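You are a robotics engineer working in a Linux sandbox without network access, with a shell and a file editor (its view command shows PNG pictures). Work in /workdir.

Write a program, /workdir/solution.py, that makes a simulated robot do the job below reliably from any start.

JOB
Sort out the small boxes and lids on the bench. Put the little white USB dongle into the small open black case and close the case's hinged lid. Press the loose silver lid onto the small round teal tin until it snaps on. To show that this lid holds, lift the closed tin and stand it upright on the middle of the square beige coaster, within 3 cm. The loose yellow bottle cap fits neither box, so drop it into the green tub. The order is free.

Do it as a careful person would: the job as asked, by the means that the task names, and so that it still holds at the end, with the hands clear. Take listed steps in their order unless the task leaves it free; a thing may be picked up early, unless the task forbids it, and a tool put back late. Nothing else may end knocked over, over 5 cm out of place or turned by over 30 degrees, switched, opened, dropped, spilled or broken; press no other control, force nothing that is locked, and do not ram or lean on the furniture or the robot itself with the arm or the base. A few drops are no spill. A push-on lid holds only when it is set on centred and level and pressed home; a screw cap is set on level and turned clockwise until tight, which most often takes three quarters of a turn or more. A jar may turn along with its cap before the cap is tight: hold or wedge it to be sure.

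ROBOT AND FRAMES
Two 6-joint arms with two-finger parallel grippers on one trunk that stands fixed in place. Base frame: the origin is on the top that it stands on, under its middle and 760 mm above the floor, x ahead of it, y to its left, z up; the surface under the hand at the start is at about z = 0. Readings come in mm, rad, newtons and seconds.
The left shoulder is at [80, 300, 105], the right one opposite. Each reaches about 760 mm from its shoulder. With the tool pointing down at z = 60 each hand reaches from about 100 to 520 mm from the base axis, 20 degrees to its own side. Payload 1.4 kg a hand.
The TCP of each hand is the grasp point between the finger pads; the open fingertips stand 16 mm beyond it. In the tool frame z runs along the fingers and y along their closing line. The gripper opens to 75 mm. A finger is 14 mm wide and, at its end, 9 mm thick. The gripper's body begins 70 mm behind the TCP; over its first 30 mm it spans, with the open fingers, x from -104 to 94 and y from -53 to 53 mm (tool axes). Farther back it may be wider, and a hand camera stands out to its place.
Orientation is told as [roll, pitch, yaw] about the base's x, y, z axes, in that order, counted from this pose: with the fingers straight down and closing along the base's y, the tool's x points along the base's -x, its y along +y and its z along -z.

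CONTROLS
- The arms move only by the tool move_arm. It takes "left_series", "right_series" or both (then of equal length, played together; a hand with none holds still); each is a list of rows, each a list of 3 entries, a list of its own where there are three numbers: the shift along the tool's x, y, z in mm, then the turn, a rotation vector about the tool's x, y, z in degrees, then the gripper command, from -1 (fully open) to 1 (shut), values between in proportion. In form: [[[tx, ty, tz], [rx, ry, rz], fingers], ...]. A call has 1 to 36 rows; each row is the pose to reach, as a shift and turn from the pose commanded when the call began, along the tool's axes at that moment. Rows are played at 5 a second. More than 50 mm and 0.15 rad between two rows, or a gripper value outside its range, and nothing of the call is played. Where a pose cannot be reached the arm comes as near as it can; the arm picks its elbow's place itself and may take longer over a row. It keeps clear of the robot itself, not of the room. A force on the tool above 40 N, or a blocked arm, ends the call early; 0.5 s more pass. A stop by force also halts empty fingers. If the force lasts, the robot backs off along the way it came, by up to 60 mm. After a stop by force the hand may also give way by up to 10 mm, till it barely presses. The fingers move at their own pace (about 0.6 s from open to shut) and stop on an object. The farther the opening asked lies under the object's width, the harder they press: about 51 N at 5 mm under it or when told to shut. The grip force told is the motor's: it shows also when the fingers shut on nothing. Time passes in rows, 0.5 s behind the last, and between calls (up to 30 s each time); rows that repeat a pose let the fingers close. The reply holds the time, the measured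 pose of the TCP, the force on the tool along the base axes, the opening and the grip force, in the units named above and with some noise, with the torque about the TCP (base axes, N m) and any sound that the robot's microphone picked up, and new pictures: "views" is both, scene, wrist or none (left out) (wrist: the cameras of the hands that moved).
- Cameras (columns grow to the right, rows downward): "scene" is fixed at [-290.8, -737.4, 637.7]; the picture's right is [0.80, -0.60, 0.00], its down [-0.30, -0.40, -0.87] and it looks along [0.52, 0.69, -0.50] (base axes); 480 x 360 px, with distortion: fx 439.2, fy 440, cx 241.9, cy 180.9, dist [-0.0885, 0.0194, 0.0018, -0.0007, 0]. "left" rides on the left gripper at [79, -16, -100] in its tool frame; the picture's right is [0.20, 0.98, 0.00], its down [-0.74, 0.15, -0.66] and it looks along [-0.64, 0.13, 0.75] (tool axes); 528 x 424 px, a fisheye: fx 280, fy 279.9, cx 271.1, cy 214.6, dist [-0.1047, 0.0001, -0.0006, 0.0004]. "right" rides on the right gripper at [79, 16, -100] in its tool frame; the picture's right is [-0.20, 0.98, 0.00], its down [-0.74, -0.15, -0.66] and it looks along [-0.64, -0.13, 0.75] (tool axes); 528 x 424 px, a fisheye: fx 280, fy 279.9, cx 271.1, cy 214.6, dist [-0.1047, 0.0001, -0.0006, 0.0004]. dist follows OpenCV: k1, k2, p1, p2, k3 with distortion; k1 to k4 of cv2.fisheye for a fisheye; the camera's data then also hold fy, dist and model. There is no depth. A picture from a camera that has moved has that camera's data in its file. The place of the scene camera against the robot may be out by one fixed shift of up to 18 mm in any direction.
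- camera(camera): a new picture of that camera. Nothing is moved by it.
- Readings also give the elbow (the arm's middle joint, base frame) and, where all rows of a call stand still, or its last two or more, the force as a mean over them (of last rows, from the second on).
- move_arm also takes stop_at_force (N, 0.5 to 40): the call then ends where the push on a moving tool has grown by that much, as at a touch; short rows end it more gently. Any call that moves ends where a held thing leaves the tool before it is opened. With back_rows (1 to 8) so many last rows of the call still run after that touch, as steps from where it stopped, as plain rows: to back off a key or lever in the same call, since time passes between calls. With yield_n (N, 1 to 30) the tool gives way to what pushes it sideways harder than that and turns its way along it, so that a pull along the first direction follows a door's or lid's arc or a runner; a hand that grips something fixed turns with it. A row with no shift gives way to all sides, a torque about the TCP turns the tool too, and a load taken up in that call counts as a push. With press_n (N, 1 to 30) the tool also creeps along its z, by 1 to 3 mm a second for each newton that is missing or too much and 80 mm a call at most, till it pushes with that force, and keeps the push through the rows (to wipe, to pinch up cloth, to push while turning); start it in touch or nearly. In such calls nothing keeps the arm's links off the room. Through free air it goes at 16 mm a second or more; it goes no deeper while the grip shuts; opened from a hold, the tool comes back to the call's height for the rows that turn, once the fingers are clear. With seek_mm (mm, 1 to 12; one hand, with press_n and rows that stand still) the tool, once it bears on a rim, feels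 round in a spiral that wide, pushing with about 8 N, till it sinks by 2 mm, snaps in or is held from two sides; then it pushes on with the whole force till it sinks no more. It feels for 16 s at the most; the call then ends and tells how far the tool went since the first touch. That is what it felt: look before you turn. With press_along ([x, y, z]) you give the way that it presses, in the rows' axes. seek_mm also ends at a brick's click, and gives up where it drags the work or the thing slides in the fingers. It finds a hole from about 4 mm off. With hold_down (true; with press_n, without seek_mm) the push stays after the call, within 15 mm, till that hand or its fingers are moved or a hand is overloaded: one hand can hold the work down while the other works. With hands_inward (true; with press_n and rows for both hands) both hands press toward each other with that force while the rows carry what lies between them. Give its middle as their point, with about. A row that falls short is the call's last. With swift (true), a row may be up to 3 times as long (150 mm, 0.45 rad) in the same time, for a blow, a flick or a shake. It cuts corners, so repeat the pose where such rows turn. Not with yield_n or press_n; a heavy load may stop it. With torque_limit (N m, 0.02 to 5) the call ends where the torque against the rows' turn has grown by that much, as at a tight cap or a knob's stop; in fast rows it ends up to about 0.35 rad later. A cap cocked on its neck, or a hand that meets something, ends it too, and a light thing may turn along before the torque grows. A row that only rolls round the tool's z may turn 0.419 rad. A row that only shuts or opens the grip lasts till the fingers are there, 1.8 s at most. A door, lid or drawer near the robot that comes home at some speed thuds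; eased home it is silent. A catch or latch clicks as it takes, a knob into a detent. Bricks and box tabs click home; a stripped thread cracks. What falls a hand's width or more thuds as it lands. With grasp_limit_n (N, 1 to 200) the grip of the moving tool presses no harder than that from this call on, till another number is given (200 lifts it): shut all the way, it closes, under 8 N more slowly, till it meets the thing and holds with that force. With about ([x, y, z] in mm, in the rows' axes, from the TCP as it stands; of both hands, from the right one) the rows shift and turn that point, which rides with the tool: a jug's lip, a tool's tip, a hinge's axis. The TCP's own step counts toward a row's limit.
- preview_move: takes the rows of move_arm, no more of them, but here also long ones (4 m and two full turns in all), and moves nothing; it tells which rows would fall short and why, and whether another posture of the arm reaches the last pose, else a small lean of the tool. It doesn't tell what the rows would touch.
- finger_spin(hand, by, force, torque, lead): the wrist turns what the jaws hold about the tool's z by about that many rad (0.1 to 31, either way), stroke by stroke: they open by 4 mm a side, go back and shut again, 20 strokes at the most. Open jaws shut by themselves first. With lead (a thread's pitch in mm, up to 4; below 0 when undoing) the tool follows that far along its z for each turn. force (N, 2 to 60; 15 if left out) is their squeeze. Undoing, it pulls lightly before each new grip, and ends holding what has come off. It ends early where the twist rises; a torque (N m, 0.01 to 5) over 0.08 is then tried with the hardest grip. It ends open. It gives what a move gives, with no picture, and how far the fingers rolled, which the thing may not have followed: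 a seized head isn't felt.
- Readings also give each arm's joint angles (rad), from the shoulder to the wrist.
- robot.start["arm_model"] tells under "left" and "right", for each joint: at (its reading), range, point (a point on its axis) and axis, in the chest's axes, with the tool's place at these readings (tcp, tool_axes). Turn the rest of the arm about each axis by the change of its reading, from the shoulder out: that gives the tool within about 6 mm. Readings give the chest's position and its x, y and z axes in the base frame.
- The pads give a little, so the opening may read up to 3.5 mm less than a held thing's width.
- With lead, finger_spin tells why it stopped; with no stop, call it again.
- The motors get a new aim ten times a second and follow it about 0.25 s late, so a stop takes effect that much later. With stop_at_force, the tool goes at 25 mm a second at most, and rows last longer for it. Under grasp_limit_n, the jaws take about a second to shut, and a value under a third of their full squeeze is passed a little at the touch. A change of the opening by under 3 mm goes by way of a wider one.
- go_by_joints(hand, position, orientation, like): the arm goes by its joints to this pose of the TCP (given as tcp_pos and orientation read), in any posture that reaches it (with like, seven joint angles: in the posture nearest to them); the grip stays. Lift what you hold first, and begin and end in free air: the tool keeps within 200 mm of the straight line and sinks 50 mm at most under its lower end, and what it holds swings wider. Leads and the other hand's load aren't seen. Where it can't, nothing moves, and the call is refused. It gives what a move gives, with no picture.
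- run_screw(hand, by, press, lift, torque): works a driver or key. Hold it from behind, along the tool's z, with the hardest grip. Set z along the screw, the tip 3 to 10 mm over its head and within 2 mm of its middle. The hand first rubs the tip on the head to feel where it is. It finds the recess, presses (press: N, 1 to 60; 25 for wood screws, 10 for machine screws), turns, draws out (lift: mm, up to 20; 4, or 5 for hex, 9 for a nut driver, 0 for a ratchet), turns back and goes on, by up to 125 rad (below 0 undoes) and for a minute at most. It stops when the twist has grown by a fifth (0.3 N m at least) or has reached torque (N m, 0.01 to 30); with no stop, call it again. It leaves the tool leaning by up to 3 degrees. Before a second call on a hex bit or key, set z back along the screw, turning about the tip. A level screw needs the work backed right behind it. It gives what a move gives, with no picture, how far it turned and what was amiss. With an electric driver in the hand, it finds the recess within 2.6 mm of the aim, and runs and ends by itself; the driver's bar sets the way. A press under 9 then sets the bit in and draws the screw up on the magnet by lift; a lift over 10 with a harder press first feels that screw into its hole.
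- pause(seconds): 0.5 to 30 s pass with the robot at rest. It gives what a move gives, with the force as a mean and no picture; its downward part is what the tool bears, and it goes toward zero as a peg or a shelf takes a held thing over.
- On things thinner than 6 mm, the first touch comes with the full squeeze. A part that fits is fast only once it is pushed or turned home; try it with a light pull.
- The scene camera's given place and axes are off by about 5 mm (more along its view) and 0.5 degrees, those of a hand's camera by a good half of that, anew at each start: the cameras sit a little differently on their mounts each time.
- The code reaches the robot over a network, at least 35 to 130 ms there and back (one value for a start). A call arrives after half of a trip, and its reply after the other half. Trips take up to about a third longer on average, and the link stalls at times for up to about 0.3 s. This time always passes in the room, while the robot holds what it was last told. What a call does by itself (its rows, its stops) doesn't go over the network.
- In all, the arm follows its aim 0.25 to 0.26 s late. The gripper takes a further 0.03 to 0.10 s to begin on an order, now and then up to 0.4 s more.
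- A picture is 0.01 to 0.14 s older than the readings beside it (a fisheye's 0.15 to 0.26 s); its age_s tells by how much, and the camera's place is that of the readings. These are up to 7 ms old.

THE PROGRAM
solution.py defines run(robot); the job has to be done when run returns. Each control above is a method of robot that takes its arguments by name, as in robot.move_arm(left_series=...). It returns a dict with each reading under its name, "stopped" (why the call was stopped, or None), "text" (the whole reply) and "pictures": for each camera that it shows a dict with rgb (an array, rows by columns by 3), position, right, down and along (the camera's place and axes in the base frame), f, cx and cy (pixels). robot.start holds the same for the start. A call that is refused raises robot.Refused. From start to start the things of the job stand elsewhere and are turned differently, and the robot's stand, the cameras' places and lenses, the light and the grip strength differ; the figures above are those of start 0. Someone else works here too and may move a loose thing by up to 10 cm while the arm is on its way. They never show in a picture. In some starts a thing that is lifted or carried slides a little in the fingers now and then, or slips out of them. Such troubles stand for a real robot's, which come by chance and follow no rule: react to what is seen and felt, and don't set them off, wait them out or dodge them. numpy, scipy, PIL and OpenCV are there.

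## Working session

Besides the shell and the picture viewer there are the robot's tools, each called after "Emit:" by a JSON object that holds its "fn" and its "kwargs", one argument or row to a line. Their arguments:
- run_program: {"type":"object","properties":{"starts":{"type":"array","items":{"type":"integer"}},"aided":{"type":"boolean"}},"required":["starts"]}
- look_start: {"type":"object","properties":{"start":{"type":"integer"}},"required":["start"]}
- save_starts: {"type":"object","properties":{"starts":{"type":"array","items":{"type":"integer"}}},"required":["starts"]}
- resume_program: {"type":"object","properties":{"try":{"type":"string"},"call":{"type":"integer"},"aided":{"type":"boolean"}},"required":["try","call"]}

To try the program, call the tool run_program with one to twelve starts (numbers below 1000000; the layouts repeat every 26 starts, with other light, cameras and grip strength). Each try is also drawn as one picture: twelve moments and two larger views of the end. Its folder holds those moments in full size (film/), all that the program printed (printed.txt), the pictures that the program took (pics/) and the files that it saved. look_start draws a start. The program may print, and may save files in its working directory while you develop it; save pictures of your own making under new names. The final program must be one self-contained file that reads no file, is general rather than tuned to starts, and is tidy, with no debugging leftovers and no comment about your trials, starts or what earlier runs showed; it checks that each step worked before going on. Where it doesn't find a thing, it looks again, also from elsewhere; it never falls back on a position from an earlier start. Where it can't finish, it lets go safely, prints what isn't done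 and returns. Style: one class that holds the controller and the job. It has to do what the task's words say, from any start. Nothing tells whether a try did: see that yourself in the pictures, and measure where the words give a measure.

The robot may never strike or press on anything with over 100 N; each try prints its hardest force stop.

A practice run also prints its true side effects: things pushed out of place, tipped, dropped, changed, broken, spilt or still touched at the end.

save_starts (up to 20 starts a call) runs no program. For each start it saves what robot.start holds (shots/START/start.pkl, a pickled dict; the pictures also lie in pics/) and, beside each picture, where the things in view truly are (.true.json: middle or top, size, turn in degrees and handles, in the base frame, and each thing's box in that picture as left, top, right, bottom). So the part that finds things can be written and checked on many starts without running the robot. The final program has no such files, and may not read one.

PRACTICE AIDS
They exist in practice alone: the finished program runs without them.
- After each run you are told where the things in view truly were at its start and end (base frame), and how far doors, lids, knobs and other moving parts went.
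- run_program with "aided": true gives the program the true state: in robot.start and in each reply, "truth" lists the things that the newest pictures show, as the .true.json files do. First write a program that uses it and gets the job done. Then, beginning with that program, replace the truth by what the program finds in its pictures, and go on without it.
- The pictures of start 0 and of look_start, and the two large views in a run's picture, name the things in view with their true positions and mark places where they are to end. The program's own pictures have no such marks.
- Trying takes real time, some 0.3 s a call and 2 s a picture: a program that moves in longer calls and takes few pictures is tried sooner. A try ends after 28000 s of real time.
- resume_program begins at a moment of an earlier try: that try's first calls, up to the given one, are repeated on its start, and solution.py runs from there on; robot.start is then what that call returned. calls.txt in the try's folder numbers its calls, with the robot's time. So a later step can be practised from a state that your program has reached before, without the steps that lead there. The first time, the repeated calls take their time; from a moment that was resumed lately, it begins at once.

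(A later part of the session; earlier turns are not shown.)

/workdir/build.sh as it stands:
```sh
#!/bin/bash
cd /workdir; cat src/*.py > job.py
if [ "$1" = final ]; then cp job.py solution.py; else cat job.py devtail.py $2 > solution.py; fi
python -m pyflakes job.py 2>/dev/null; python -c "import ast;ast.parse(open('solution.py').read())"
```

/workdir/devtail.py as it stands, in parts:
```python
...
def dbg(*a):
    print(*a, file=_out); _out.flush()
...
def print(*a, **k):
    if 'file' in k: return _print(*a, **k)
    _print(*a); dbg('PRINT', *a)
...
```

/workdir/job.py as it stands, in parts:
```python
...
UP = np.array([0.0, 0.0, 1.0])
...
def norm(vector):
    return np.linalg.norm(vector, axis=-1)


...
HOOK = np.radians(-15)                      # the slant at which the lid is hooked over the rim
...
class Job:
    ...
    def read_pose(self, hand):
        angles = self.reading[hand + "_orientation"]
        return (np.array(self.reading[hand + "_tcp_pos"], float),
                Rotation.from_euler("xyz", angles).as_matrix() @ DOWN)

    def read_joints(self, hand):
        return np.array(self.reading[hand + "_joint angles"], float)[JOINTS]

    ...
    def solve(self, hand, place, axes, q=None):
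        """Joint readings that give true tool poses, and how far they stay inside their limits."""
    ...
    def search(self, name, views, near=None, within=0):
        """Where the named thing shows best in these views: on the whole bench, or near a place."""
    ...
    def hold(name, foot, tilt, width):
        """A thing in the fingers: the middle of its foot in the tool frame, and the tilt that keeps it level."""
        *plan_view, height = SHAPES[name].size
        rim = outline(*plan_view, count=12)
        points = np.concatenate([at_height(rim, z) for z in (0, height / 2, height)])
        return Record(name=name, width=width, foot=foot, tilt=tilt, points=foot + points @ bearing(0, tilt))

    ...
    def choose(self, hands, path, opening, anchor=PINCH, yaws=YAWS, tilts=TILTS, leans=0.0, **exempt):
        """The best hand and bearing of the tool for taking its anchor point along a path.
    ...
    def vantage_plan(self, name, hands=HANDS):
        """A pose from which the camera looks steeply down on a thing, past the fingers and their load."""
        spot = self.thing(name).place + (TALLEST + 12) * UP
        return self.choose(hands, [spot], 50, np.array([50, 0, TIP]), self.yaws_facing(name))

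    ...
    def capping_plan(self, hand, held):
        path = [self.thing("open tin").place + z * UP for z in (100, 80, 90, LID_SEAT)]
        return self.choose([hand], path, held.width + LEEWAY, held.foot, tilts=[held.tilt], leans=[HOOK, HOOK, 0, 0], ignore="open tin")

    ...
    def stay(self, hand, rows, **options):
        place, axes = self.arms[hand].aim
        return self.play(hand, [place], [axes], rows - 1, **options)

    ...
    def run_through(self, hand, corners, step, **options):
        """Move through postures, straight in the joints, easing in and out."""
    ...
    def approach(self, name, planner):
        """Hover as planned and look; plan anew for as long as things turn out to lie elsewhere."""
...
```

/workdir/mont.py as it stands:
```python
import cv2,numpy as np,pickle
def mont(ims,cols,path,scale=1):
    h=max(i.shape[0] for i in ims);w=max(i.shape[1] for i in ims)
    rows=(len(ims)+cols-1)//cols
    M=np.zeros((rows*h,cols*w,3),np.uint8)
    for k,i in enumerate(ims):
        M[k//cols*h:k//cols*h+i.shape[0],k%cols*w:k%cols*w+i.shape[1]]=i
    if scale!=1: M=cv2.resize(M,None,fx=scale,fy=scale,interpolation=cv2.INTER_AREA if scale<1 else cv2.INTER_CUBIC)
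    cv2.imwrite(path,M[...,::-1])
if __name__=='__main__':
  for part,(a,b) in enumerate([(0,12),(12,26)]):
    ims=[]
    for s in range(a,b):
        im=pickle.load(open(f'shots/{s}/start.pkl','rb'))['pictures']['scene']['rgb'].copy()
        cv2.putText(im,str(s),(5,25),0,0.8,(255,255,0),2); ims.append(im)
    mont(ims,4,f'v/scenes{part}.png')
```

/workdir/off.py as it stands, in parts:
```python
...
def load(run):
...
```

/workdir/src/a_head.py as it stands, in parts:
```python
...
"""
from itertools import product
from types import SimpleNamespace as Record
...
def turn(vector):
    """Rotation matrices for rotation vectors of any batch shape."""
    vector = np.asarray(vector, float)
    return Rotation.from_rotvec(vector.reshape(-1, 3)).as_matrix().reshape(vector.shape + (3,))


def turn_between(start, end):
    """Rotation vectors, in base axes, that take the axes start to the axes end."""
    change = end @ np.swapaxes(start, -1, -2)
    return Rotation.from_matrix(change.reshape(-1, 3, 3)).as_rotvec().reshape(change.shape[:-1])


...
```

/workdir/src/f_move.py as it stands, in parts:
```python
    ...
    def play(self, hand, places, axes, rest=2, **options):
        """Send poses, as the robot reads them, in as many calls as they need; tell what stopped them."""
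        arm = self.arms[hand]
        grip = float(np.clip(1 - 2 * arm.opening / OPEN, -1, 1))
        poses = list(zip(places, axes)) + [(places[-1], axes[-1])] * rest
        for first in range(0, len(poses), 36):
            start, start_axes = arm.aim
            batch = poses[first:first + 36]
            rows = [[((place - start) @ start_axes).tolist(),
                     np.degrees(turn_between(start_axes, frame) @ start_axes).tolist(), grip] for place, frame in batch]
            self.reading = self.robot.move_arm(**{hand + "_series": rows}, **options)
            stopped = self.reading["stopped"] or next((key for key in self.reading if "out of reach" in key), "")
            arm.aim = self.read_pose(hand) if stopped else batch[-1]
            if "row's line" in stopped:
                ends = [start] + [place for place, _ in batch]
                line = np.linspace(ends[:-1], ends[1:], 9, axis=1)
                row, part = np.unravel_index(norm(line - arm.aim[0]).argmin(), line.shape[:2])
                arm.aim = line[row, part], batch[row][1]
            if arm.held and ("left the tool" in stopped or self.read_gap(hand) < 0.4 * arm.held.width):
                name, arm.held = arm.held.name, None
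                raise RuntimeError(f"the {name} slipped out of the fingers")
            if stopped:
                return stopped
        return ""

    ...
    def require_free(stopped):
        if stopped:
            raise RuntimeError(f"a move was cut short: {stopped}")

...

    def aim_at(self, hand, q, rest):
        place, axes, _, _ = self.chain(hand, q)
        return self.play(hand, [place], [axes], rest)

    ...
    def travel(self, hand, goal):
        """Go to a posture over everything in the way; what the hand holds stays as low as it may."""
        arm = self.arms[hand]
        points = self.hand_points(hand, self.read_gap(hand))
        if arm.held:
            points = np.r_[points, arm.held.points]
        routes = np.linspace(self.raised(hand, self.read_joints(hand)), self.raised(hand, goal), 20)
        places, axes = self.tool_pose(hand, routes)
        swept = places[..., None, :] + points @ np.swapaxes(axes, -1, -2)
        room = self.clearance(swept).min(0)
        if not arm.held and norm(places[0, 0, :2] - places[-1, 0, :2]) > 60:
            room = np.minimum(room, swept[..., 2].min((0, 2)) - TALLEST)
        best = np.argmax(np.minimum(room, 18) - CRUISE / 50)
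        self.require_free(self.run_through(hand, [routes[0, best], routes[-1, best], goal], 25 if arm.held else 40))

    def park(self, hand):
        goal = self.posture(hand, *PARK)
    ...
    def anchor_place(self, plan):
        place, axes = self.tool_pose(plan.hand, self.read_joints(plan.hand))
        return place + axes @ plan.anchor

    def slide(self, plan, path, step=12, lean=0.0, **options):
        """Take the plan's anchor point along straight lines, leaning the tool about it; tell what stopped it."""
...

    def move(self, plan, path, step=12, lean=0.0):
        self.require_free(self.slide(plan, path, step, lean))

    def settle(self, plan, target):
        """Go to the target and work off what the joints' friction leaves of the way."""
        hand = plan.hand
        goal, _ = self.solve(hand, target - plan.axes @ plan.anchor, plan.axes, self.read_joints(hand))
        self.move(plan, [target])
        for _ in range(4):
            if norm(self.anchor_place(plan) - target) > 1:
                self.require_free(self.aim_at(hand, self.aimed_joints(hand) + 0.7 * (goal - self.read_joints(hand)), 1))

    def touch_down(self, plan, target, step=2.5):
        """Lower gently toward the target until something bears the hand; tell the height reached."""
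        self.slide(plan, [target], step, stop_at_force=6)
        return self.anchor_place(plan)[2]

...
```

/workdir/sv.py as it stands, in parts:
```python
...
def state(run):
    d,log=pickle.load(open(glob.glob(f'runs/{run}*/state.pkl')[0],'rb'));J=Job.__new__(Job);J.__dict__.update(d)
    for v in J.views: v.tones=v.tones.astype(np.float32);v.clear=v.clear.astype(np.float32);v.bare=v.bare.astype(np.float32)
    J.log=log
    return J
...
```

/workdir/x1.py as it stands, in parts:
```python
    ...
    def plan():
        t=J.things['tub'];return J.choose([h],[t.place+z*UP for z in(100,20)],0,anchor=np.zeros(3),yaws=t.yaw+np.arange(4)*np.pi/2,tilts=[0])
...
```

```bash
cd /workdir && python - <<'EOF'
s=open('src/f_move.py').read()
old=s[s.index("    def move(self, plan"):s.index("    def touch_down")]
new='''    def move(self, plan, path, step=12, lean=0.0):
        self.require_free(self.slide(plan, path, step, lean))
        self.trim(plan.hand)

    def settle(self, plan, target, lean=0.0):
        """Go to the target and work off what the joints' friction leaves of the way."""
        for _ in range(4):
            self.move(plan, [target], 8, lean)
            if norm(self.anchor_place(plan) - target) < 1.2:
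                break

'''
s=s.replace(old,new)
s=s.replace('''    def aim_at(self''','''    def trim(self, hand):
        """After a free move, allow from now on for half of what the tool rests off its aim."""
        arm = self.arms[hand]
        arm.aim = (arm.aim[0] + self.read_pose(hand)[0]) / 2, arm.aim[1]

    def aim_at(self''')
s=s.replace('''25 if arm.held else 40))
''','''25 if arm.held else 40))
        self.trim(hand)
''')
open('src/f_move.py','w').write(s)
EOF
cat > x5.py <<'EOF'
RESUME=('016_start60',129)
def EXPERIMENT(J):
    h='right';arm=J.arms[h];arm.opening=0
    arm.held=J.hold('lid',np.array([2,0,16.8]),0.0,48)
    def rel(p,m): return (J.anchor_place(p)-m)@p.axes*(1,1,-1)
    def ready():
        J.approach('open tin',lambda:J.vantage_plan('open tin',[h]))
        arm.held=J.hold('lid',np.array([1.8,0,17.3]),0.0,48)
        p=J.capping_plan(h,arm.held);J.travel(h,p.q)
        return p,J.things['open tin'].place
    def at(p,m): return '%s F%.0f%s'%(rel(p,m),J.reading[h+'_wrist_force'][2],'!' if J.reading['stopped'] else '')
    R=np.radians;p,m=ready()
    for a,b in [(0,0),(0,3),(0,-3),(2,2),(2,-2),(-2,0),(0,3.5),(0,-3.5),(2,3),(2,-3),(1,1)]:
        x=p.axes[:,0]*(1,1,0);y=p.axes[:,1];o=m+a*x+b*y;L=[]
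        J.move(p,[o+13*x+z*UP for z in(96,84)],5,R(-18))
        J.settle(p,o+12*x+79.5*UP,R(-18));L.append(at(p,m))
        J.move(p,[o+d*x+e*y+79.5*UP for d,e in[(8,4),(8,-4),(4.5,2.4),(4.5,-2.4),(2,1.4),(1,-1),(-1.5,0)]],2,R(-18));L.append(at(p,m))
        J.slide(p,[o-2*x+75*UP],1.5,R(-14),stop_at_force=5);L.append(at(p,m))
        J.slide(p,[o-2.5*x+73*UP],2,stop_at_force=5);L.append(at(p,m))
        J.move(p,[J.anchor_place(p)+18*UP],3)
        ax=p.axes;old=m;p,m=ready()
        print(a,b,'|',' '.join(L),'moved',((m-old)@ax)[:2])
EOF
./build.sh dev x5.py
```

```text
(no output)
```

Emit:
{"fn": "resume_program", "kwargs": {
  "try": "016_start60",
  "call": 129
}}

```text
start 60: the program ran to its end; ended at 532 s after 49 calls; force stops 0; side effects: string tin/cap is still touched; picture: runs/020_start60/film.png
truly, at the start (base frame, mm): usb dongle middle [172.0, 227.0, 4.0], turned 21.0 degrees; charging case middle [386.0, 268.0, 15.0], turned -139.0 degrees; charging case lid middle [412.0, 238.0, 58.0], turned to 100.0 degrees (shut 0.0, open 100.0); string cleaner tin middle [142.0, 13.0, 39.0], turned -127.0 degrees; stone coaster middle [281.0, 147.0, 6.0], turned 79.0 degrees; lid middle [250.0, -110.0, 7.0], turned 0.0 degrees; dead cell tub middle [321.0, -301.0, 35.0], turned 151.0 degrees; tin lid middle [350.0, -30.0, 6.0], turned 0.0 degrees; headphones middle [270.0, 630.0, 37.0], turned 80.0 degrees
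truly, at the end (base frame, mm): charging case middle [386.0, 268.0, 15.0], turned -139.0 degrees; charging case lid middle [386.0, 268.0, 36.0], turned to -0.0 degrees (shut 0.0, open 100.0); string cleaner tin middle [146.0, 29.0, 39.0], turned -131.0 degrees; stone coaster middle [281.0, 147.0, 6.0], turned 79.0 degrees; lid middle [327.0, -302.0, 11.0], turned 15.0 degrees; dead cell tub middle [321.0, -301.0, 35.0], turned 151.0 degrees; tin lid middle [146.0, 30.0, 102.0], turned -1.0 degrees; headphones middle [270.0, 630.0, 37.0], turned 80.0 degrees; marker pen middle [50.0, 730.0, 9.0], turned 70.0 degrees; pen pot middle [380.0, 790.0, 49.0], turned 0.0 degrees
truly, parts that move: charging case lid turns from 0 (shut) to 100 (open) degrees: 100 at the start, -0 to 100 on the way, -0 at the end
0 0 | [12.1  0.1 80. ] F2 [-1.2  0.4 78.6] F-1 [-2.4  0.1 75. ] F0 [-3.8  0.2 72.4] F-1 moved [-2.9  0.1]
0 3 | [12.5  3.1 80.5] F1 [-0.9  2.2 78.5] F-1 [-3.2  2.1 75.8] F0 [-4.   2.6 73.4] F-2 moved [-3.8  3.9]
0 -3 | [12.7 -3.  80.1] F1 [-1.  -2.9 79.1] F-1 [-2.9 -2.8 75. ] F-1 [-3.7 -3.5 72.8] F-2 moved [-3.7 -2.8]
2 2 | [14.   2.4 79.5] F2 [-0.3  1.4 78.7] F-1 [-1.1  2.  74.7] F-0 [-1.7  2.1 73.3] F-1 moved [-1.5  0.9]
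Traceback (most recent call last):
  File "solution.py", line 1188, in run
    EXPERIMENT(job)
    ~~~~~~~~~~^^^^^
  File "solution.py", line 1216, in EXPERIMENT
    ax=p.axes;old=m;p,m=ready()
                        ~~~~~^^
  File "solution.py", line 1202, in ready
    J.approach('open tin',lambda:J.vantage_plan('open tin',[h]))
    ~~~~~~~~~~^^^^^^^^^^^^^^^^^^^^^^^^^^^^^^^^^^^^^^^^^^^^^^^^^^
  File "solution.py", line 1152, in wrap
    t = time.time(); r = f(self, *a, **k); dbg('      *', name, show(self, a, k, r), '%.1fs' % (time.time() - t)); return r
                         ~^^^^^^^^^^^^^^^
  File "solution.py", line 939, in approach
    self.travel(plan.hand, plan.q)
    ~~~~~~~~~~~^^^^^^^^^^^^^^^^^^^
  File "solution.py", line 878, in travel
    self.require_free(self.run_through(hand, [routes[0, best], routes[-1, best], goal], 25 if arm.held else 40))
    ~~~~~~~~~~~~~~~~~^^^^^^^^^^^^^^^^^^^^^^^^^^^^^^^^^^^^^^^^^^^^^^^^^^^^^^^^^^^^^^^^^^^^^^^^^^^^^^^^^^^^^^^^^^^
  File "solution.py", line 810, in require_free
    raise RuntimeError(f"a move was cut short: {stopped}")
RuntimeError: a move was cut short: right hand out of reach, approached as far as the arm can
```

```bash
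cd /workdir && grep -v "\*" runs/020*/debug.txt | grep -v "^ " | tail -14 | cut -c1-330; python - <<'EOF'
import pickle,numpy as np
d,log=pickle.load(open('/workdir/runs/020_start60/state.pkl','rb'))
for n,k,r in log[-3:]:
    print(r['right_joint angles'], len(k['right_series']))
print(log[-1][2]['text'][-900:])
print(np.round([r[0]+r[1] for r in log[-1][1]['right_series']],1))
EOF
```

```text
169 t508 r travel<approach n6  tcp [151.4  67.9 129.7] z [ 3.2 11. ] F [0.4 2.8 1.1] gap 47.1  
170 t509 r look<approach n2 {'views': 'wrist'} tcp [151.4  67.9 129.7] z [ 3.2 11. ] F [0.5 3.1 0.8] gap 47.1  
171 t514 r travel<ready n6  tcp [138.5  22.8 116.9] z [ 4.  13.8] F [0.5 3.5 1.2] gap 47.1  
PRINT 2 2 | [14.   2.4 79.5] F2 [-0.3  1.4 78.7] F-1 [-1.1  2.  74.7] F-0 [-1.7  2.1 73.3] F-1 moved [-1.5  0.9]
172 t516 r move<EXPERIMENT n9  tcp [136.2   7.5 101.9] z [ 4.7 16.5] F [-0.4  2.5  0.9] gap 47.1  
173 t518 r move<settle n4  tcp [137.1   8.2  97.6] z [ 4.7 16.5] F [-0.7  0.4  1.6] gap 47.1  
174 t523 r move<EXPERIMENT n22  tcp [140.2  21.7  96.9] z [ 4.7 16.7] F [-0.8 -3.4 -1.5] gap 47.1  
175 t525 r EXPERIMENT<run n7 {'stop_at_force': 5} tcp [139.7  24.6  93.9] z [ 3.6 13.6] F [-0.8 -4.   2.4] gap 47.1  
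176 t527 r EXPERIMENT<run n13 {'stop_at_force': 5} tcp [141.2  27.9  95.3] z [0.7 2.9] F [0.8 3.8 4.3] gap 47.1 stopped in row 11 (right hand): the force on the tool changed by as much as {'stopped in row 11 (right hand)': "the force on the tool changed by as much as was asked; the commanded pose now lies on the row's line, as f
177 t530 r move<EXPERIMENT n11  tcp [142.5  33.7 114.4] z [-1.7 -5.7] F [ 0.4 -0.1  0.9] gap 47.1  
178 t532 r travel<approach n15  tcp [143.   32.9 113.8] z [-2.  -6.7] F [0.3 2.4 1.5] gap 47.1  {'right hand out of reach, approached as far as the arm can': 'row 2 (row 2: joint 4 at its end (1 is at the shoulder); short by 3.0 mm and 0.105 rad)'}
PRINT Traceback (most recent call last):
RuntimeError: a move was cut short: right hand out of reach, approached as far as the arm can

[1.316, 0.367, 0.0, 1.468, 1.218, 1.532, -0.019] 13
[1.316, 0.555, 0.0, 1.145, 1.511, 1.532, -0.024] 11
[1.314, 0.571, 0.0, 1.127, 1.531, 1.532, -0.023] 15
ft_tcp_pos: [267.1, 375.2, 160.1]
left_orientation: [-0.014, 0.012, 0.332]
left_wrist_force: [-0.1, -0.1, 0.5]
left_ft_torque: [0.01, 0.01, 0.02]
left_finger_gap: 75.2
left_grasp_force: 0.1
left_joint angles: [-0.354, -0.012, 0.0, 1.7, 1.466, 1.557, -0.023]
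left_elbow: [75.5, 305.8, 367.1]
right_tcp_pos: [142.9, 38.6, 120.1]
right_orientation: [0.04, 0.087, 1.339]
right_wrist_force: [0.3, 2.4, 1.5]
right_ft_torque: [-0.03, 0.01, 0.05]
right_finger_gap: 47.1
right_grasp_force: 53.0
right_joint angles: [1.314, 0.571, 0.0, 1.127, 1.531, 1.532, -0.023]
right_elbow: [99.9, -143.4, 328.9]
right hand out of reach, approached as far as the arm can: row 2 (row 2: joint 4 at its end (1 is at the shoulder); short by 3.0 mm and 0.105 rad)
right joints allow a turn about the tool's z of: [2.094, -2.094]
chest position: [-0.0, 0.0, 105.0]
chest axes: [[1.0, 0.0, 0.0], [0.0, 1.0, 0.0], [0.0, 0.0, 1.0]]
[[ -1.8   0.1  -0.2  -0.1   3.3   0.2]
 [ -1.6  -1.9  -0.8  -0.1   5.7   4.4]
 [ -0.5  -5.3  -1.7   0.1   5.1  11.2]
 [  0.1  -8.6  -2.6   0.3   4.5  17.9]
 [  0.4 -12.1  -3.4   0.5   4.   24.6]
 [  0.4 -15.8  -4.2   0.6   3.4  31.3]
 [  0.  -19.6  -4.9   0.7   2.8  38. ]
 [ -0.6 -23.8  -5.6   0.7   2.2  44.8]
 [ -1.5 -28.2  -6.3   0.7   1.6  51.5]
 [ -2.5 -33.1  -7.    0.6   1.1  58.2]
 [ -3.7 -38.3  -7.7   0.5   0.5  64.9]
 [ -4.9 -44.   -8.4   0.4  -0.1  71.6]
 [ -5.5 -47.   -8.8   0.3  -0.4  75. ]
 [ -5.5 -47.   -8.8   0.3  -0.4  75. ]
 [ -5.5 -47.   -8.8   0.3  -0.4  75. ]]
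```

```bash
cd /workdir && python - <<'EOF'
s=open('src/f_move.py').read()
old=s[s.index('''            if "row's line" in stopped:'''):s.index("            if arm.held and (")]
new='''            if "row's line" in stopped:
                row = min(int(re.search(r"row (\\d+)", stopped)[1]), len(batch)) - 1
                line = np.linspace(batch[row - 1][0] if row else start, batch[row][0], 20)
                arm.aim = line[norm(line - arm.aim[0]).argmin()], batch[row][1]
'''
s=s.replace(old,new)
old=s[s.index("    def trim(self"):s.index("    def aim_at")]
new='''    def trim(self, hand):
        """After a free move, allow from now on for a share of what the tool rests off its aim."""
        arm = self.arms[hand]
        (place, axes), (read, read_axes) = arm.aim, self.read_pose(hand)
        arm.aim = (place + read) / 2, turn(turn_between(axes, read_axes) / 3) @ axes

'''
s=s.replace(old,new)
open('src/f_move.py','w').write(s)
s=open('src/a_head.py').read()
s=s.replace('from itertools import product','import re\nfrom itertools import product')
open('src/a_head.py','w').write(s)
EOF
cat > x5.py <<'EOF'
RESUME=('016_start60',129)
def EXPERIMENT(J):
    h='right';arm=J.arms[h];arm.opening=0
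    arm.held=J.hold('lid',np.array([2,0,16.8]),0.0,48)
    def rel(p,m): return (J.anchor_place(p)-m)@p.axes*(1,1,-1)
    def ready():
        J.approach('open tin',lambda:J.vantage_plan('open tin',[h]))
        arm.held=J.hold('lid',np.array([1.8,0,17.3]),0.0,48)
        p=J.capping_plan(h,arm.held);J.travel(h,p.q)
        return p,J.things['open tin'].place
    def at(p,m): return '%s F%.0f%s'%(rel(p,m),J.reading[h+'_wrist_force'][2],'!' if J.reading['stopped'] else '')
    R=np.radians;p,m=ready()
    for a,b in [(2,-2),(0,3),(0,-3),(2,2),(0,0),(0,3.5),(0,-3.5),(2,3),(2,-3),(1,1)]:
        x=p.axes[:,0]*(1,1,0);y=p.axes[:,1];o=m+a*x+b*y;L=[]
        J.move(p,[o+13*x+z*UP for z in(96,84)],5,HOOK)
        J.settle(p,o+12*x+79.5*UP,HOOK);L.append(at(p,m))
        J.move(p,[o+d*x+e*y+79.3*UP for d,e in[(8,4),(7,-4),(4,2.5),(3,-2.5),(1,1.5),(0,-1),(-2.5,0)]]+[o-3.5*x+76.8*UP],2,HOOK);L.append(at(p,m))
        J.slide(p,[o-5.5*x+75*UP],2,stop_at_force=6);L.append(at(p,m))
        J.move(p,[J.anchor_place(p)+18*UP],3)
        ax=p.axes;old=m;p,m=ready()
        print(a,b,'|',' '.join(L),'moved',((m-old)@ax)[:2])
EOF
./build.sh dev x5.py
```

```text
(no output)
```

Emit:
{"fn": "resume_program", "kwargs": {
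  "try": "016_start60",
  "call": 129
}}

```text
start 60: the program ran to its end; ended at 642 s after 86 calls; force stops 0; side effects: string tin/cap is still touched; string tin was dragged, not carried; picture: runs/021_start60/film.png
truly, at the start (base frame, mm): usb dongle middle [172.0, 227.0, 4.0], turned 21.0 degrees; charging case middle [386.0, 268.0, 15.0], turned -139.0 degrees; charging case lid middle [412.0, 238.0, 58.0], turned to 100.0 degrees (shut 0.0, open 100.0); string cleaner tin middle [142.0, 13.0, 39.0], turned -127.0 degrees; stone coaster middle [281.0, 147.0, 6.0], turned 79.0 degrees; lid middle [250.0, -110.0, 7.0], turned 0.0 degrees; dead cell tub middle [321.0, -301.0, 35.0], turned 151.0 degrees; tin lid middle [350.0, -30.0, 6.0], turned 0.0 degrees; headphones middle [270.0, 630.0, 37.0], turned 80.0 degrees
truly, at the end (base frame, mm): charging case middle [386.0, 268.0, 15.0], turned -139.0 degrees; charging case lid middle [386.0, 268.0, 36.0], turned to -0.0 degrees (shut 0.0, open 100.0); string cleaner tin middle [154.0, 60.0, 39.0], turned -130.0 degrees; stone coaster middle [281.0, 147.0, 6.0], turned 79.0 degrees; lid middle [327.0, -302.0, 11.0], turned 15.0 degrees; dead cell tub middle [321.0, -301.0, 35.0], turned 151.0 degrees; tin lid middle [155.0, 59.0, 106.0], turned 43.0 degrees; headphones middle [270.0, 630.0, 37.0], turned 80.0 degrees; marker pen middle [50.0, 730.0, 9.0], turned 70.0 degrees; pen pot middle [380.0, 790.0, 49.0], turned 0.0 degrees
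truly, parts that move: charging case lid turns from 0 (shut) to 100 (open) degrees: 100 at the start, -0 to 100 on the way, -0 at the end
2 -2 | [14.7 -2.1 80.1] F1 [-1.  -1.5 77.7] F2 [-3.8 -1.4 77.7] F4! moved [-3.7 -1.6]
0 3 | [12.1  3.4 80.6] F1 [-3.   1.9 77.3] F-0 [-5.9  3.3 74.6] F-2 moved [-5.7  1.2]
0 -3 | [11.9 -2.9 80.4] F1 [-2.8 -1.7 76.5] F1 [-5.  -2.6 77.2] F5 moved [-4.5 -1.3]
2 2 | [14.   1.8 80.3] F1 [-1.4  2.  77.9] F1 [-3.4  1.3 77.2] F6 moved [-4.3  0.4]
0 0 | [12.2 -0.  80.1] F-0 [-2.9 -0.  77.1] F1 [-6.3  0.  74.9] F-1 moved [-4.2  1.3]
0 3.5 | [12.5  4.  80.2] F1 [-2.3  3.9 78. ] F2 [-4.   2.6 78. ] F4! moved [-7.6  1.6]
0 -3.5 | [12.4 -3.6 80.6] F0 [-1.6 -2.4 77.4] F0 [-6.9 -3.2 75.1] F-0 moved [-5.5 -2.4]
2 3 | [14.3  2.8 80. ] F1 [-0.2  2.9 77.6] F0 [-2.1  1.9 77.3] F3 moved [-4.5  3. ]
2 -3 | [13.9 -2.8 80.4] F0 [-1.8 -2.4 77.3] F1 [-3.3 -2.8 77.4] F3 moved [-4.5 -2.9]
1 1 | [12.9  1.7 80.4] F1 [-2.1  1.6 77.1] F-1 [-4.9  1.7 75.6] F-2 moved [-3.6  2. ]
```

```bash
cd /workdir && python -c "
from mont import *
def L(n,x,y,s=60,k=5):
    i=cv2.imread('runs/016_start63/pics/%s.png'%n)[...,::-1]
    i=(255*(i/255.)**.7).astype(np.uint8)
    return cv2.resize(i[y-s:y+s,x-s:x+s],None,fx=k,fy=k,interpolation=cv2.INTER_CUBIC)
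mont([L('133_right',260,80,55),L('136_right',268,130,55),L('145_right',225,125,55)],3,'v/a.png')"
```

```text
(no output)
```

View /workdir/v/a.png

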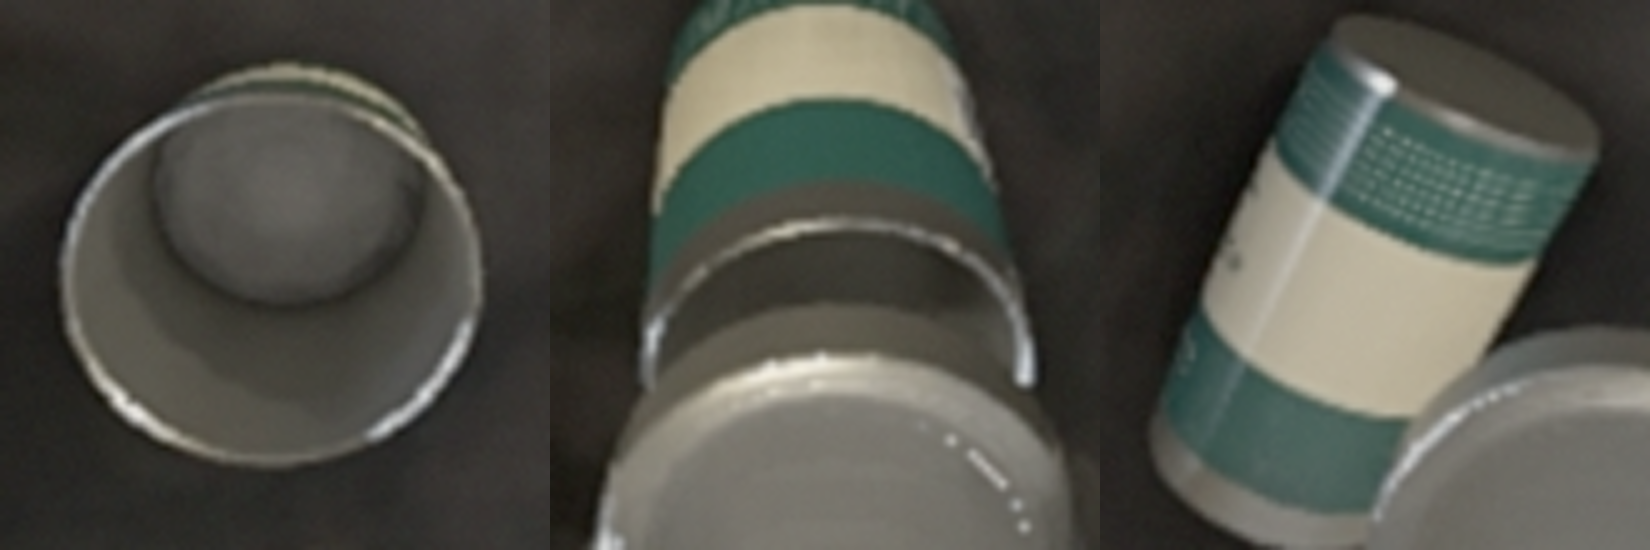

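```bash
cd /workdir && grep -B1 "seek_mm" runs/017_start56/debug.txt | cut -c1-60; cat > x6.py <<'EOF'
RESUME=('016_start60',129)
def EXPERIMENT(J):
    h='right';arm=J.arms[h];arm.opening=0
    arm.held=J.hold('lid',np.array([2,0,16.8]),0.0,48)
    def rel(p,m): return (J.anchor_place(p)-m)@p.axes*(1,1,-1)
    def ready():
        J.approach('open tin',lambda:J.vantage_plan('open tin',[h]))
        arm.held=J.hold('lid',np.array([1.8,0,17.3]),0.0,48)
        p=J.capping_plan(h,arm.held);J.travel(h,p.q)
        return p,J.things['open tin'].place
    def at(p,m): return '%s F%.0f%s'%(rel(p,m),J.reading[h+'_wrist_force'][2],'!' if J.reading['stopped'] else '')
    R=np.radians;p,m=ready()
    for a,b in [(0,0),(0,1.5),(0,-1.5),(1.5,0),(-1.5,0),(0,0),(1,1),(-1,-1)]:
        x=p.axes[:,0]*(1,1,0);y=p.axes[:,1];o=m+a*x+b*y;L=[]
        J.move(p,[o+90*UP],5)
        J.settle(p,o+80*UP);L.append(at(p,m));t=J.reading['t']
        J.stay(h,3,press_n=2,seek_mm=4);L.append(at(p,m));L.append('%.0fs'%(J.reading['t']-t));L.append(str({k:v for k,v in J.reading.items() if 'touch' in k or 'heard' in k or 'stopped' in k or 'seek' in k})[:200])
        arm.aim=J.read_pose(h)
        J.move(p,[J.anchor_place(p)+18*UP],3)
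        ax=p.axes;old=m;p,m=ready()
        print(a,b,'|',' '.join(L),'moved',((m-old)@ax)[:2])
EOF
./build.sh dev x6.py
```

```text
      * touch_down 79.2 1.9s
181 t470 r EXPERIMENT<run n3 {'press_n': 3, 'seek_mm': 4} tc
--
      * touch_down 79.2 2.2s
190 t505 r EXPERIMENT<run n3 {'press_n': 3, 'seek_mm': 4} tc
```

Emit:
{"fn": "resume_program", "kwargs": {
  "try": "016_start60",
  "call": 129
}}

```text
start 60: the program ran to its end; ended at 658 s after 64 calls; force stops 0; side effects: string tin/cap is still touched; picture: runs/022_start60/film.png
truly, at the start (base frame, mm): usb dongle middle [172.0, 227.0, 4.0], turned 21.0 degrees; charging case middle [386.0, 268.0, 15.0], turned -139.0 degrees; charging case lid middle [412.0, 238.0, 58.0], turned to 100.0 degrees (shut 0.0, open 100.0); string cleaner tin middle [142.0, 13.0, 39.0], turned -127.0 degrees; stone coaster middle [281.0, 147.0, 6.0], turned 79.0 degrees; lid middle [250.0, -110.0, 7.0], turned 0.0 degrees; dead cell tub middle [321.0, -301.0, 35.0], turned 151.0 degrees; tin lid middle [350.0, -30.0, 6.0], turned 0.0 degrees; headphones middle [270.0, 630.0, 37.0], turned 80.0 degrees
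truly, at the end (base frame, mm): charging case middle [386.0, 268.0, 15.0], turned -139.0 degrees; charging case lid middle [386.0, 268.0, 36.0], turned to -0.0 degrees (shut 0.0, open 100.0); string cleaner tin middle [163.0, 21.0, 39.0], turned -127.0 degrees; stone coaster middle [281.0, 147.0, 6.0], turned 79.0 degrees; lid middle [327.0, -302.0, 11.0], turned 15.0 degrees; dead cell tub middle [321.0, -301.0, 35.0], turned 151.0 degrees; tin lid middle [161.0, 21.0, 105.0], turned -1.0 degrees; headphones middle [270.0, 630.0, 37.0], turned 80.0 degrees; marker pen middle [50.0, 730.0, 9.0], turned 70.0 degrees; pen pot middle [380.0, 790.0, 49.0], turned 0.0 degrees
truly, parts that move: charging case lid turns from 0 (shut) to 100 (open) degrees: 100 at the start, -0 to 100 on the way, -0 at the end
0 0 | [ 1.  -0.1 80.4] F0 [ 0.5 -1.4 70.9] F2! 5s {'stopped': 'stopped in row 3 (right hand): it sank and bears again, or is held from two sides; the commanded pose is now the measured one', 'the right tool went since the first touch': [0.7, -0.5, -7 moved [ 0.8 -0.5]
0 1.5 | [ 0.2  1.2 80.3] F1 [ 1.  -4.7 78.4] F-0 18s {'stopped': None, 'the right tool went since the first touch': [5.0, -2.0, 0.4]} moved [-1.6 -3.7]
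0 -1.5 | [-0.2 -1.7 80.9] F1 [-2.6 -5.8 78.8] F9 18s {'stopped': None, 'the right tool went since the first touch': [4.1, 1.5, 0.9]} moved [-6.5 -5.9]
1.5 0 | [ 1.1  0.5 79.8] F1 [-2.8 -4.  79. ] F7 18s {'stopped': None, 'the right tool went since the first touch': [3.6, 2.9, 1.4]} moved [-1.4 -3. ]
-1.5 0 | [-1.7 -0.  80.5] F1 [-3.3  3.3 78.2] F3 18s {'stopped': None, 'the right tool went since the first touch': [-2.6, 2.5, 0.4]} moved [-2.9  3. ]
0 0 | [-0.7  0.4 80.9] F1 [-0.9 -5.2 80. ] F4 18s {'stopped': None, 'the right tool went since the first touch': [3.9, -0.5, 1.6]} moved [-0.8 -2.1]
1 1 | [ 1.   1.3 79.9] F-1 [ 1.8 -6.2 77.6] F3 18s {'stopped': None, 'the right tool went since the first touch': [5.9, -2.5, 0.3]} moved [-0.1 -4. ]
-1 -1 | [-1.1 -0.8 80.6] F1 [-2.8 -7.1 79.1] F7 18s {'stopped': None, 'the right tool went since the first touch': [5.3, 1.0, 1.3]} moved [0.6 0.5]
```

```bash
cd /workdir && cat > x7.py <<'EOF'
RESUME=('016_start60',129)
def EXPERIMENT(J):
    h='right';arm=J.arms[h];arm.opening=0
    p0=J.read_pose(h)[0]
    def pos(): return '%s'%(J.read_pose(h)[0]-p0)
    def call(rows,**k):
        J.reading=J.robot.move_arm(right_series=[[list(map(float,r)),[0,0,0],1] for r in rows],**k);return pos()
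    def pause(t): J.reading=J.robot.pause(seconds=t);return pos()
    print('pause',*[pause(1) for _ in range(3)])
    for n in(1,2,3,6,12): print('still',n,*[call([(0,0,0)]*n) for _ in range(5)])
    print('views',*[call([(0,0,0)]*6,views='wrist') for _ in range(3)])
    print('tiny',*[call([(0,0,.02)]) for _ in range(6)])
    print('pause',*[pause(1) for _ in range(3)])
    print('z.5',*[call([(0,0,.5)]) for _ in range(8)])
    print('z-.5 x3',*[call([(0,0,-.5)]*3) for _ in range(8)])
    print('z4 ramp',*[call([(0,0,s*k/2) for k in range(1,9)]) for s in(1,1,1,-1,-1,-1)])
    print('z4 ramp stop',*[call([(0,0,s*k/2) for k in range(1,9)],stop_at_force=10) for s in(1,1,1,-1,-1,-1)])
    print('pause',*[pause(1) for _ in range(3)])
EOF
./build.sh dev x7.py
```

```text
(no output)
```

Emit:
{"fn": "resume_program", "kwargs": {
  "try": "016_start60",
  "call": 129
}}

```text
start 60: the program ran to its end; ended at 504 s after 71 calls; force stops 0; side effects: string tin/cap is still touched; picture: runs/023_start60/film.png
truly, at the start (base frame, mm): usb dongle middle [172.0, 227.0, 4.0], turned 21.0 degrees; charging case middle [386.0, 268.0, 15.0], turned -139.0 degrees; charging case lid middle [412.0, 238.0, 58.0], turned to 100.0 degrees (shut 0.0, open 100.0); string cleaner tin middle [142.0, 13.0, 39.0], turned -127.0 degrees; stone coaster middle [281.0, 147.0, 6.0], turned 79.0 degrees; lid middle [250.0, -110.0, 7.0], turned 0.0 degrees; dead cell tub middle [321.0, -301.0, 35.0], turned 151.0 degrees; tin lid middle [350.0, -30.0, 6.0], turned 0.0 degrees; headphones middle [270.0, 630.0, 37.0], turned 80.0 degrees
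truly, at the end (base frame, mm): charging case middle [386.0, 268.0, 15.0], turned -139.0 degrees; charging case lid middle [386.0, 268.0, 36.0], turned to -0.0 degrees (shut 0.0, open 100.0); string cleaner tin middle [142.0, 13.0, 39.0], turned -127.0 degrees; stone coaster middle [281.0, 147.0, 6.0], turned 79.0 degrees; lid middle [327.0, -302.0, 11.0], turned 15.0 degrees; dead cell tub middle [321.0, -301.0, 35.0], turned 151.0 degrees; tin lid middle [187.0, 27.0, 111.0], turned -60.0 degrees; headphones middle [270.0, 630.0, 37.0], turned 80.0 degrees; marker pen middle [50.0, 730.0, 9.0], turned 70.0 degrees; pen pot middle [380.0, 790.0, 49.0], turned 0.0 degrees
truly, parts that move: charging case lid turns from 0 (shut) to 100 (open) degrees: 100 at the start, -0 to 100 on the way, -0 at the end
pause [-0.2 -0.2  0.5] [-0.2 -0.2  0.5] [-0.2 -0.2  0.5]
still 1 [-0.2  0.   0.6] [-0.2  0.   0.6] [-0.2  0.   0.6] [-0.2  0.   0.6] [-0.2  0.   0.6]
still 2 [-0.2  0.   0.6] [-0.2  0.   0.6] [-0.2  0.   0.6] [-0.2  0.   0.7] [-0.2  0.   0.7]
still 3 [-0.2  0.   0.7] [-0.2  0.   0.7] [-0.2  0.   0.7] [-0.2  0.   0.7] [-0.2  0.   0.7]
still 6 [-0.3  0.   0.8] [-0.3  0.   0.8] [-0.3  0.   0.8] [-0.3  0.   0.8] [-0.3  0.   0.8]
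still 12 [-0.3  0.   0.8] [-0.3 -0.1  0.9] [-0.3 -0.1  0.9] [-0.3 -0.1  0.9] [-0.3 -0.1  0.9]
views [-0.3 -0.1  0.9] [-0.3 -0.1  0.9] [-0.3 -0.1  0.9]
tiny [-0.3 -0.1  0.9] [-0.3 -0.1  0.9] [-0.3 -0.1  0.9] [-0.3 -0.1  0.9] [-0.3 -0.1  0.9] [-0.3 -0.1  0.9]
pause [-0.3 -0.1  0.9] [-0.3 -0.1  1. ] [-0.3 -0.1  1. ]
z.5 [-0.3 -0.1  1. ] [-0.3 -0.1  1. ] [-0.6  0.   0.7] [-0.6  0.   0.7] [-0.5 -0.9 -1.1] [-0.6 -0.9 -1.1] [-0.5 -0.5 -1.4] [-0.5 -0.6 -1.4]
z-.5 x3 [-0.5 -0.6 -1.5] [-0.5 -0.6 -1.5] [-0.3 -0.4 -1. ] [-0.6 -0.3 -0.8] [-0.6 -0.3 -0.8] [-0.1  0.2  0.4] [-0.1  0.3  0.4] [ 0.4 -0.2  1.7]
z4 ramp [-0.8 -0.9 -2.2] [-0.4 -0.5 -6.2] [ -0.6  -0.7 -10.4] [-0.3  0.7 -7.3] [-0.6  0.1 -3.9] [0.  0.1 0.5]
z4 ramp stop [-0.6 -1.1 -3. ] [-1.  -0.4 -6.8] [ -0.3  -0.2 -10.1] [-0.4  0.3 -7.4] [-0.2  0.3 -3.3] [-0.1  0.3  1.5]
pause [0.  0.4 1.5] [0.  0.4 1.6] [0.  0.4 1.6]
```

```bash
cd /workdir && cat > x5.py <<'EOF'
RESUME=('016_start60',129)
def EXPERIMENT(J):
    h='right';arm=J.arms[h];arm.opening=0
    arm.held=J.hold('lid',np.array([2,0,16.8]),0.0,48)
    def rel(p,m): return (J.anchor_place(p)-m)@p.axes*(1,1,-1)
    def ready(k):
        J.approach('open tin',lambda:J.vantage_plan('open tin',[h]))
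        arm.held=J.hold('lid',np.array([1.8,0,17.3]),0.0,48)
        m=J.things['open tin'].place
        p=J.choose([h],[m+z*UP for z in(100,80,90,70)],68,arm.held.foot,yaws=np.radians([[-10,40,-40,20][k%4]]),tilts=[0],leans=[HOOK,HOOK,0,0],ignore='open tin');J.travel(h,p.q)
        return p,m
    def at(p,m): return '%s F%.0f%s'%(rel(p,m),J.reading[h+'_wrist_force'][2],'!' if J.reading['stopped'] else '')
    def sweep(p,pts,step,**k):
        q=J.read_joints(h);pts=np.array(pts);axes=p.axes@turn(pts[:,3:]*(0,1,0))
        q,_=J.solve(h,pts[:,:3]-axes@p.anchor,axes,q);return J.run_through(h,q,step,**k)
    R=np.radians;p,m=ready(1);print(p.merit)
    for k,(a,b) in enumerate([(2,-2),(0,3),(0,-3),(2,2),(0,0),(0,2),(0,-2),(2,3),(2,-3),(1,1)]):
        x=p.axes[:,0]*(1,1,0);y=p.axes[:,1];o=m+a*x+b*y;L=[]
        J.move(p,[o+13*x+z*UP for z in(96,84)],5,R(-18))
        J.settle(p,o+12*x+79.5*UP,R(-18));L.append(at(p,m))
        sweep(p,[[*(o+d*x+z*UP),R(-l)] for d,z,l in[(-5,79,18),(-8,76,13),(-12,74,0)]],3,stop_at_force=10);L.append(at(p,m))
        J.move(p,[J.anchor_place(p)+18*UP],3)
        ax=p.axes;old=m;p,m=ready(k)
        print(a,b,'|',' '.join(L),'moved',((m-old)@ax)[:2],'%.1f'%p.merit)
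EOF
./build.sh dev x5.py
```

```text
(no output)
```

Emit:
{"fn": "resume_program", "kwargs": {
  "try": "016_start60",
  "call": 129
}}

```text
start 60: the program ran to its end; ended at 423 s after 9 calls; force stops 0; side effects: string tin/cap is still touched; picture: runs/024_start60/film.png
truly, at the start (base frame, mm): usb dongle middle [172.0, 227.0, 4.0], turned 21.0 degrees; charging case middle [386.0, 268.0, 15.0], turned -139.0 degrees; charging case lid middle [412.0, 238.0, 58.0], turned to 100.0 degrees (shut 0.0, open 100.0); string cleaner tin middle [142.0, 13.0, 39.0], turned -127.0 degrees; stone coaster middle [281.0, 147.0, 6.0], turned 79.0 degrees; lid middle [250.0, -110.0, 7.0], turned 0.0 degrees; dead cell tub middle [321.0, -301.0, 35.0], turned 151.0 degrees; tin lid middle [350.0, -30.0, 6.0], turned 0.0 degrees; headphones middle [270.0, 630.0, 37.0], turned 80.0 degrees
truly, at the end (base frame, mm): charging case middle [386.0, 268.0, 15.0], turned -139.0 degrees; charging case lid middle [386.0, 268.0, 36.0], turned to -0.0 degrees (shut 0.0, open 100.0); string cleaner tin middle [179.0, 49.0, 78.0], turned -128.0 degrees; stone coaster middle [281.0, 147.0, 6.0], turned 79.0 degrees; lid middle [327.0, -302.0, 11.0], turned 15.0 degrees; dead cell tub middle [321.0, -301.0, 35.0], turned 151.0 degrees; tin lid middle [176.0, 45.0, 119.0], turned -31.0 degrees; headphones middle [270.0, 630.0, 37.0], turned 80.0 degrees; marker pen middle [50.0, 730.0, 9.0], turned 70.0 degrees; pen pot middle [380.0, 790.0, 49.0], turned 0.0 degrees
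truly, parts that move: charging case lid turns from 0 (shut) to 100 (open) degrees: 100 at the start, -0 to 100 on the way, -0 at the end
-11.900227845093893
Traceback (most recent call last):
  File "solution.py", line 1189, in run
    EXPERIMENT(job)
    ~~~~~~~~~~^^^^^
  File "solution.py", line 1219, in EXPERIMENT
    ax=p.axes;old=m;p,m=ready(k)
                        ~~~~~^^^
  File "solution.py", line 1203, in ready
    J.approach('open tin',lambda:J.vantage_plan('open tin',[h]))
    ~~~~~~~~~~^^^^^^^^^^^^^^^^^^^^^^^^^^^^^^^^^^^^^^^^^^^^^^^^^^
  File "solution.py", line 1153, in wrap
    t = time.time(); r = f(self, *a, **k); dbg('      *', name, show(self, a, k, r), '%.1fs' % (time.time() - t)); return r
                         ~^^^^^^^^^^^^^^^
  File "solution.py", line 950, in approach
    raise RuntimeError(f"the {name} is not where it was")
RuntimeError: the open tin is not where it was
```

```bash
cd /workdir && grep -v "\*" runs/024*/debug.txt | grep -v "^ " | head -12 | cut -c1-200; grep "approach open" runs/024*/debug.txt; ls runs/024*/pics | grep png | tail -3;  python -c "
from mont import *
import glob
f=sorted(glob.glob('runs/024*/pics/*right.png'))[-2:]
ims=[cv2.imread(n)[...,::-1] for n in f]
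ims=[(255*(i/255.)**.7).astype(np.uint8) for i in ims]
mont(ims,3,'v/a.png')"
```

```text
130 t402 r travel<approach n4  tcp [187.6  25.6 122.3] z [ 0.2 -0.1] F [0.8 2.8 1.2] gap 47.1  
131 t403 r look<approach n2 {'views': 'wrist'} tcp [187.6  25.6 122.3] z [ 0.2 -0.1] F [0.6 1.8 1.1] gap 47.1  
132 t409 r travel<ready n9  tcp [136.8  10.9 118.3] z [11.1  9.1] F [0.5 2.9 0.9] gap 47.1  
PRINT -11.900227845093893
133 t411 r move<EXPERIMENT n9  tcp [125.8  -0.6 101.5] z [13.3 11.2] F [0.6 1.  0.4] gap 47.1  
134 t413 r move<settle n4  tcp [126.4  -0.2  96.9] z [13.5 11.4] F [0.  0.2 1.1] gap 47.1  
135 t417 r sweep<EXPERIMENT n18 {'stop_at_force': 10} tcp [150.5  20.   91.7] z [0.8 0.3] F [-2.2 -4.1 -0.5] gap 47.1  
136 t420 r move<EXPERIMENT n10  tcp [152.3  20.7 108.5] z [0.7 0.2] F [-1.7 -0.5 -1. ] gap 47.1  
137 t422 r travel<approach n6  tcp [171.1  45.2 130.2] z [8. 8.] F [1.4 3.2 0.7] gap 47.1  
138 t423 r look<approach n2 {'views': 'wrist'} tcp [171.3  45.1 130.2] z [8.  7.9] F [0.5 3.5 1.5] gap 47.1  
PRINT Traceback (most recent call last):
RuntimeError: the open tin is not where it was
      * approach open tin: right yaw 15 tilt 0 merit 3.19 room 36.8 end [139.1  13.2 105. ] 52.6s
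163_right.png
166_right.png
173_right.png
```

View /workdir/v/a.png

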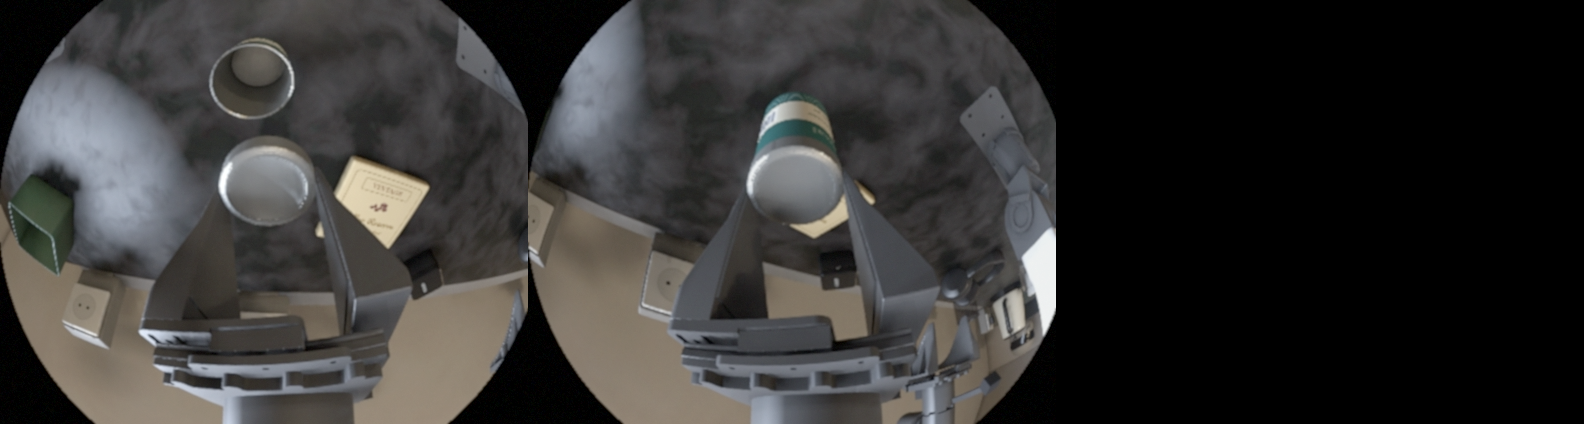

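```bash
cd /workdir && python - <<'EOF'
s=open('x5.py').read()
s=s.replace("yaws=np.radians([[-10,40,-40,20][k%4]])","yaws=np.radians([60+7*k,-60-7*k][k%2]+np.array([0,30,-30,60]))")
s=s.replace("""        J.move(p,[J.anchor_place(p)+18*UP],3)
""","""        e=J.anchor_place(p);dbg('RES',a,b,L)
        J.move(p,[e+5.5*UP+3*y,e+5.5*UP-3*y,e+5.5*UP+3*y,e+5.5*UP-3*y,e+6*UP,e+18*UP],6)
""")
s=s.replace("p,m=ready(1);print(p.merit)","p,m=ready(2)").replace("'%.1f'%p.merit)","'yaw %.0f'%np.degrees(np.arctan2(-ax[0,1],ax[1,1])))")
open('x5.py','w').write(s)
EOF
./build.sh dev x5.py
```

```text
(no output)
```

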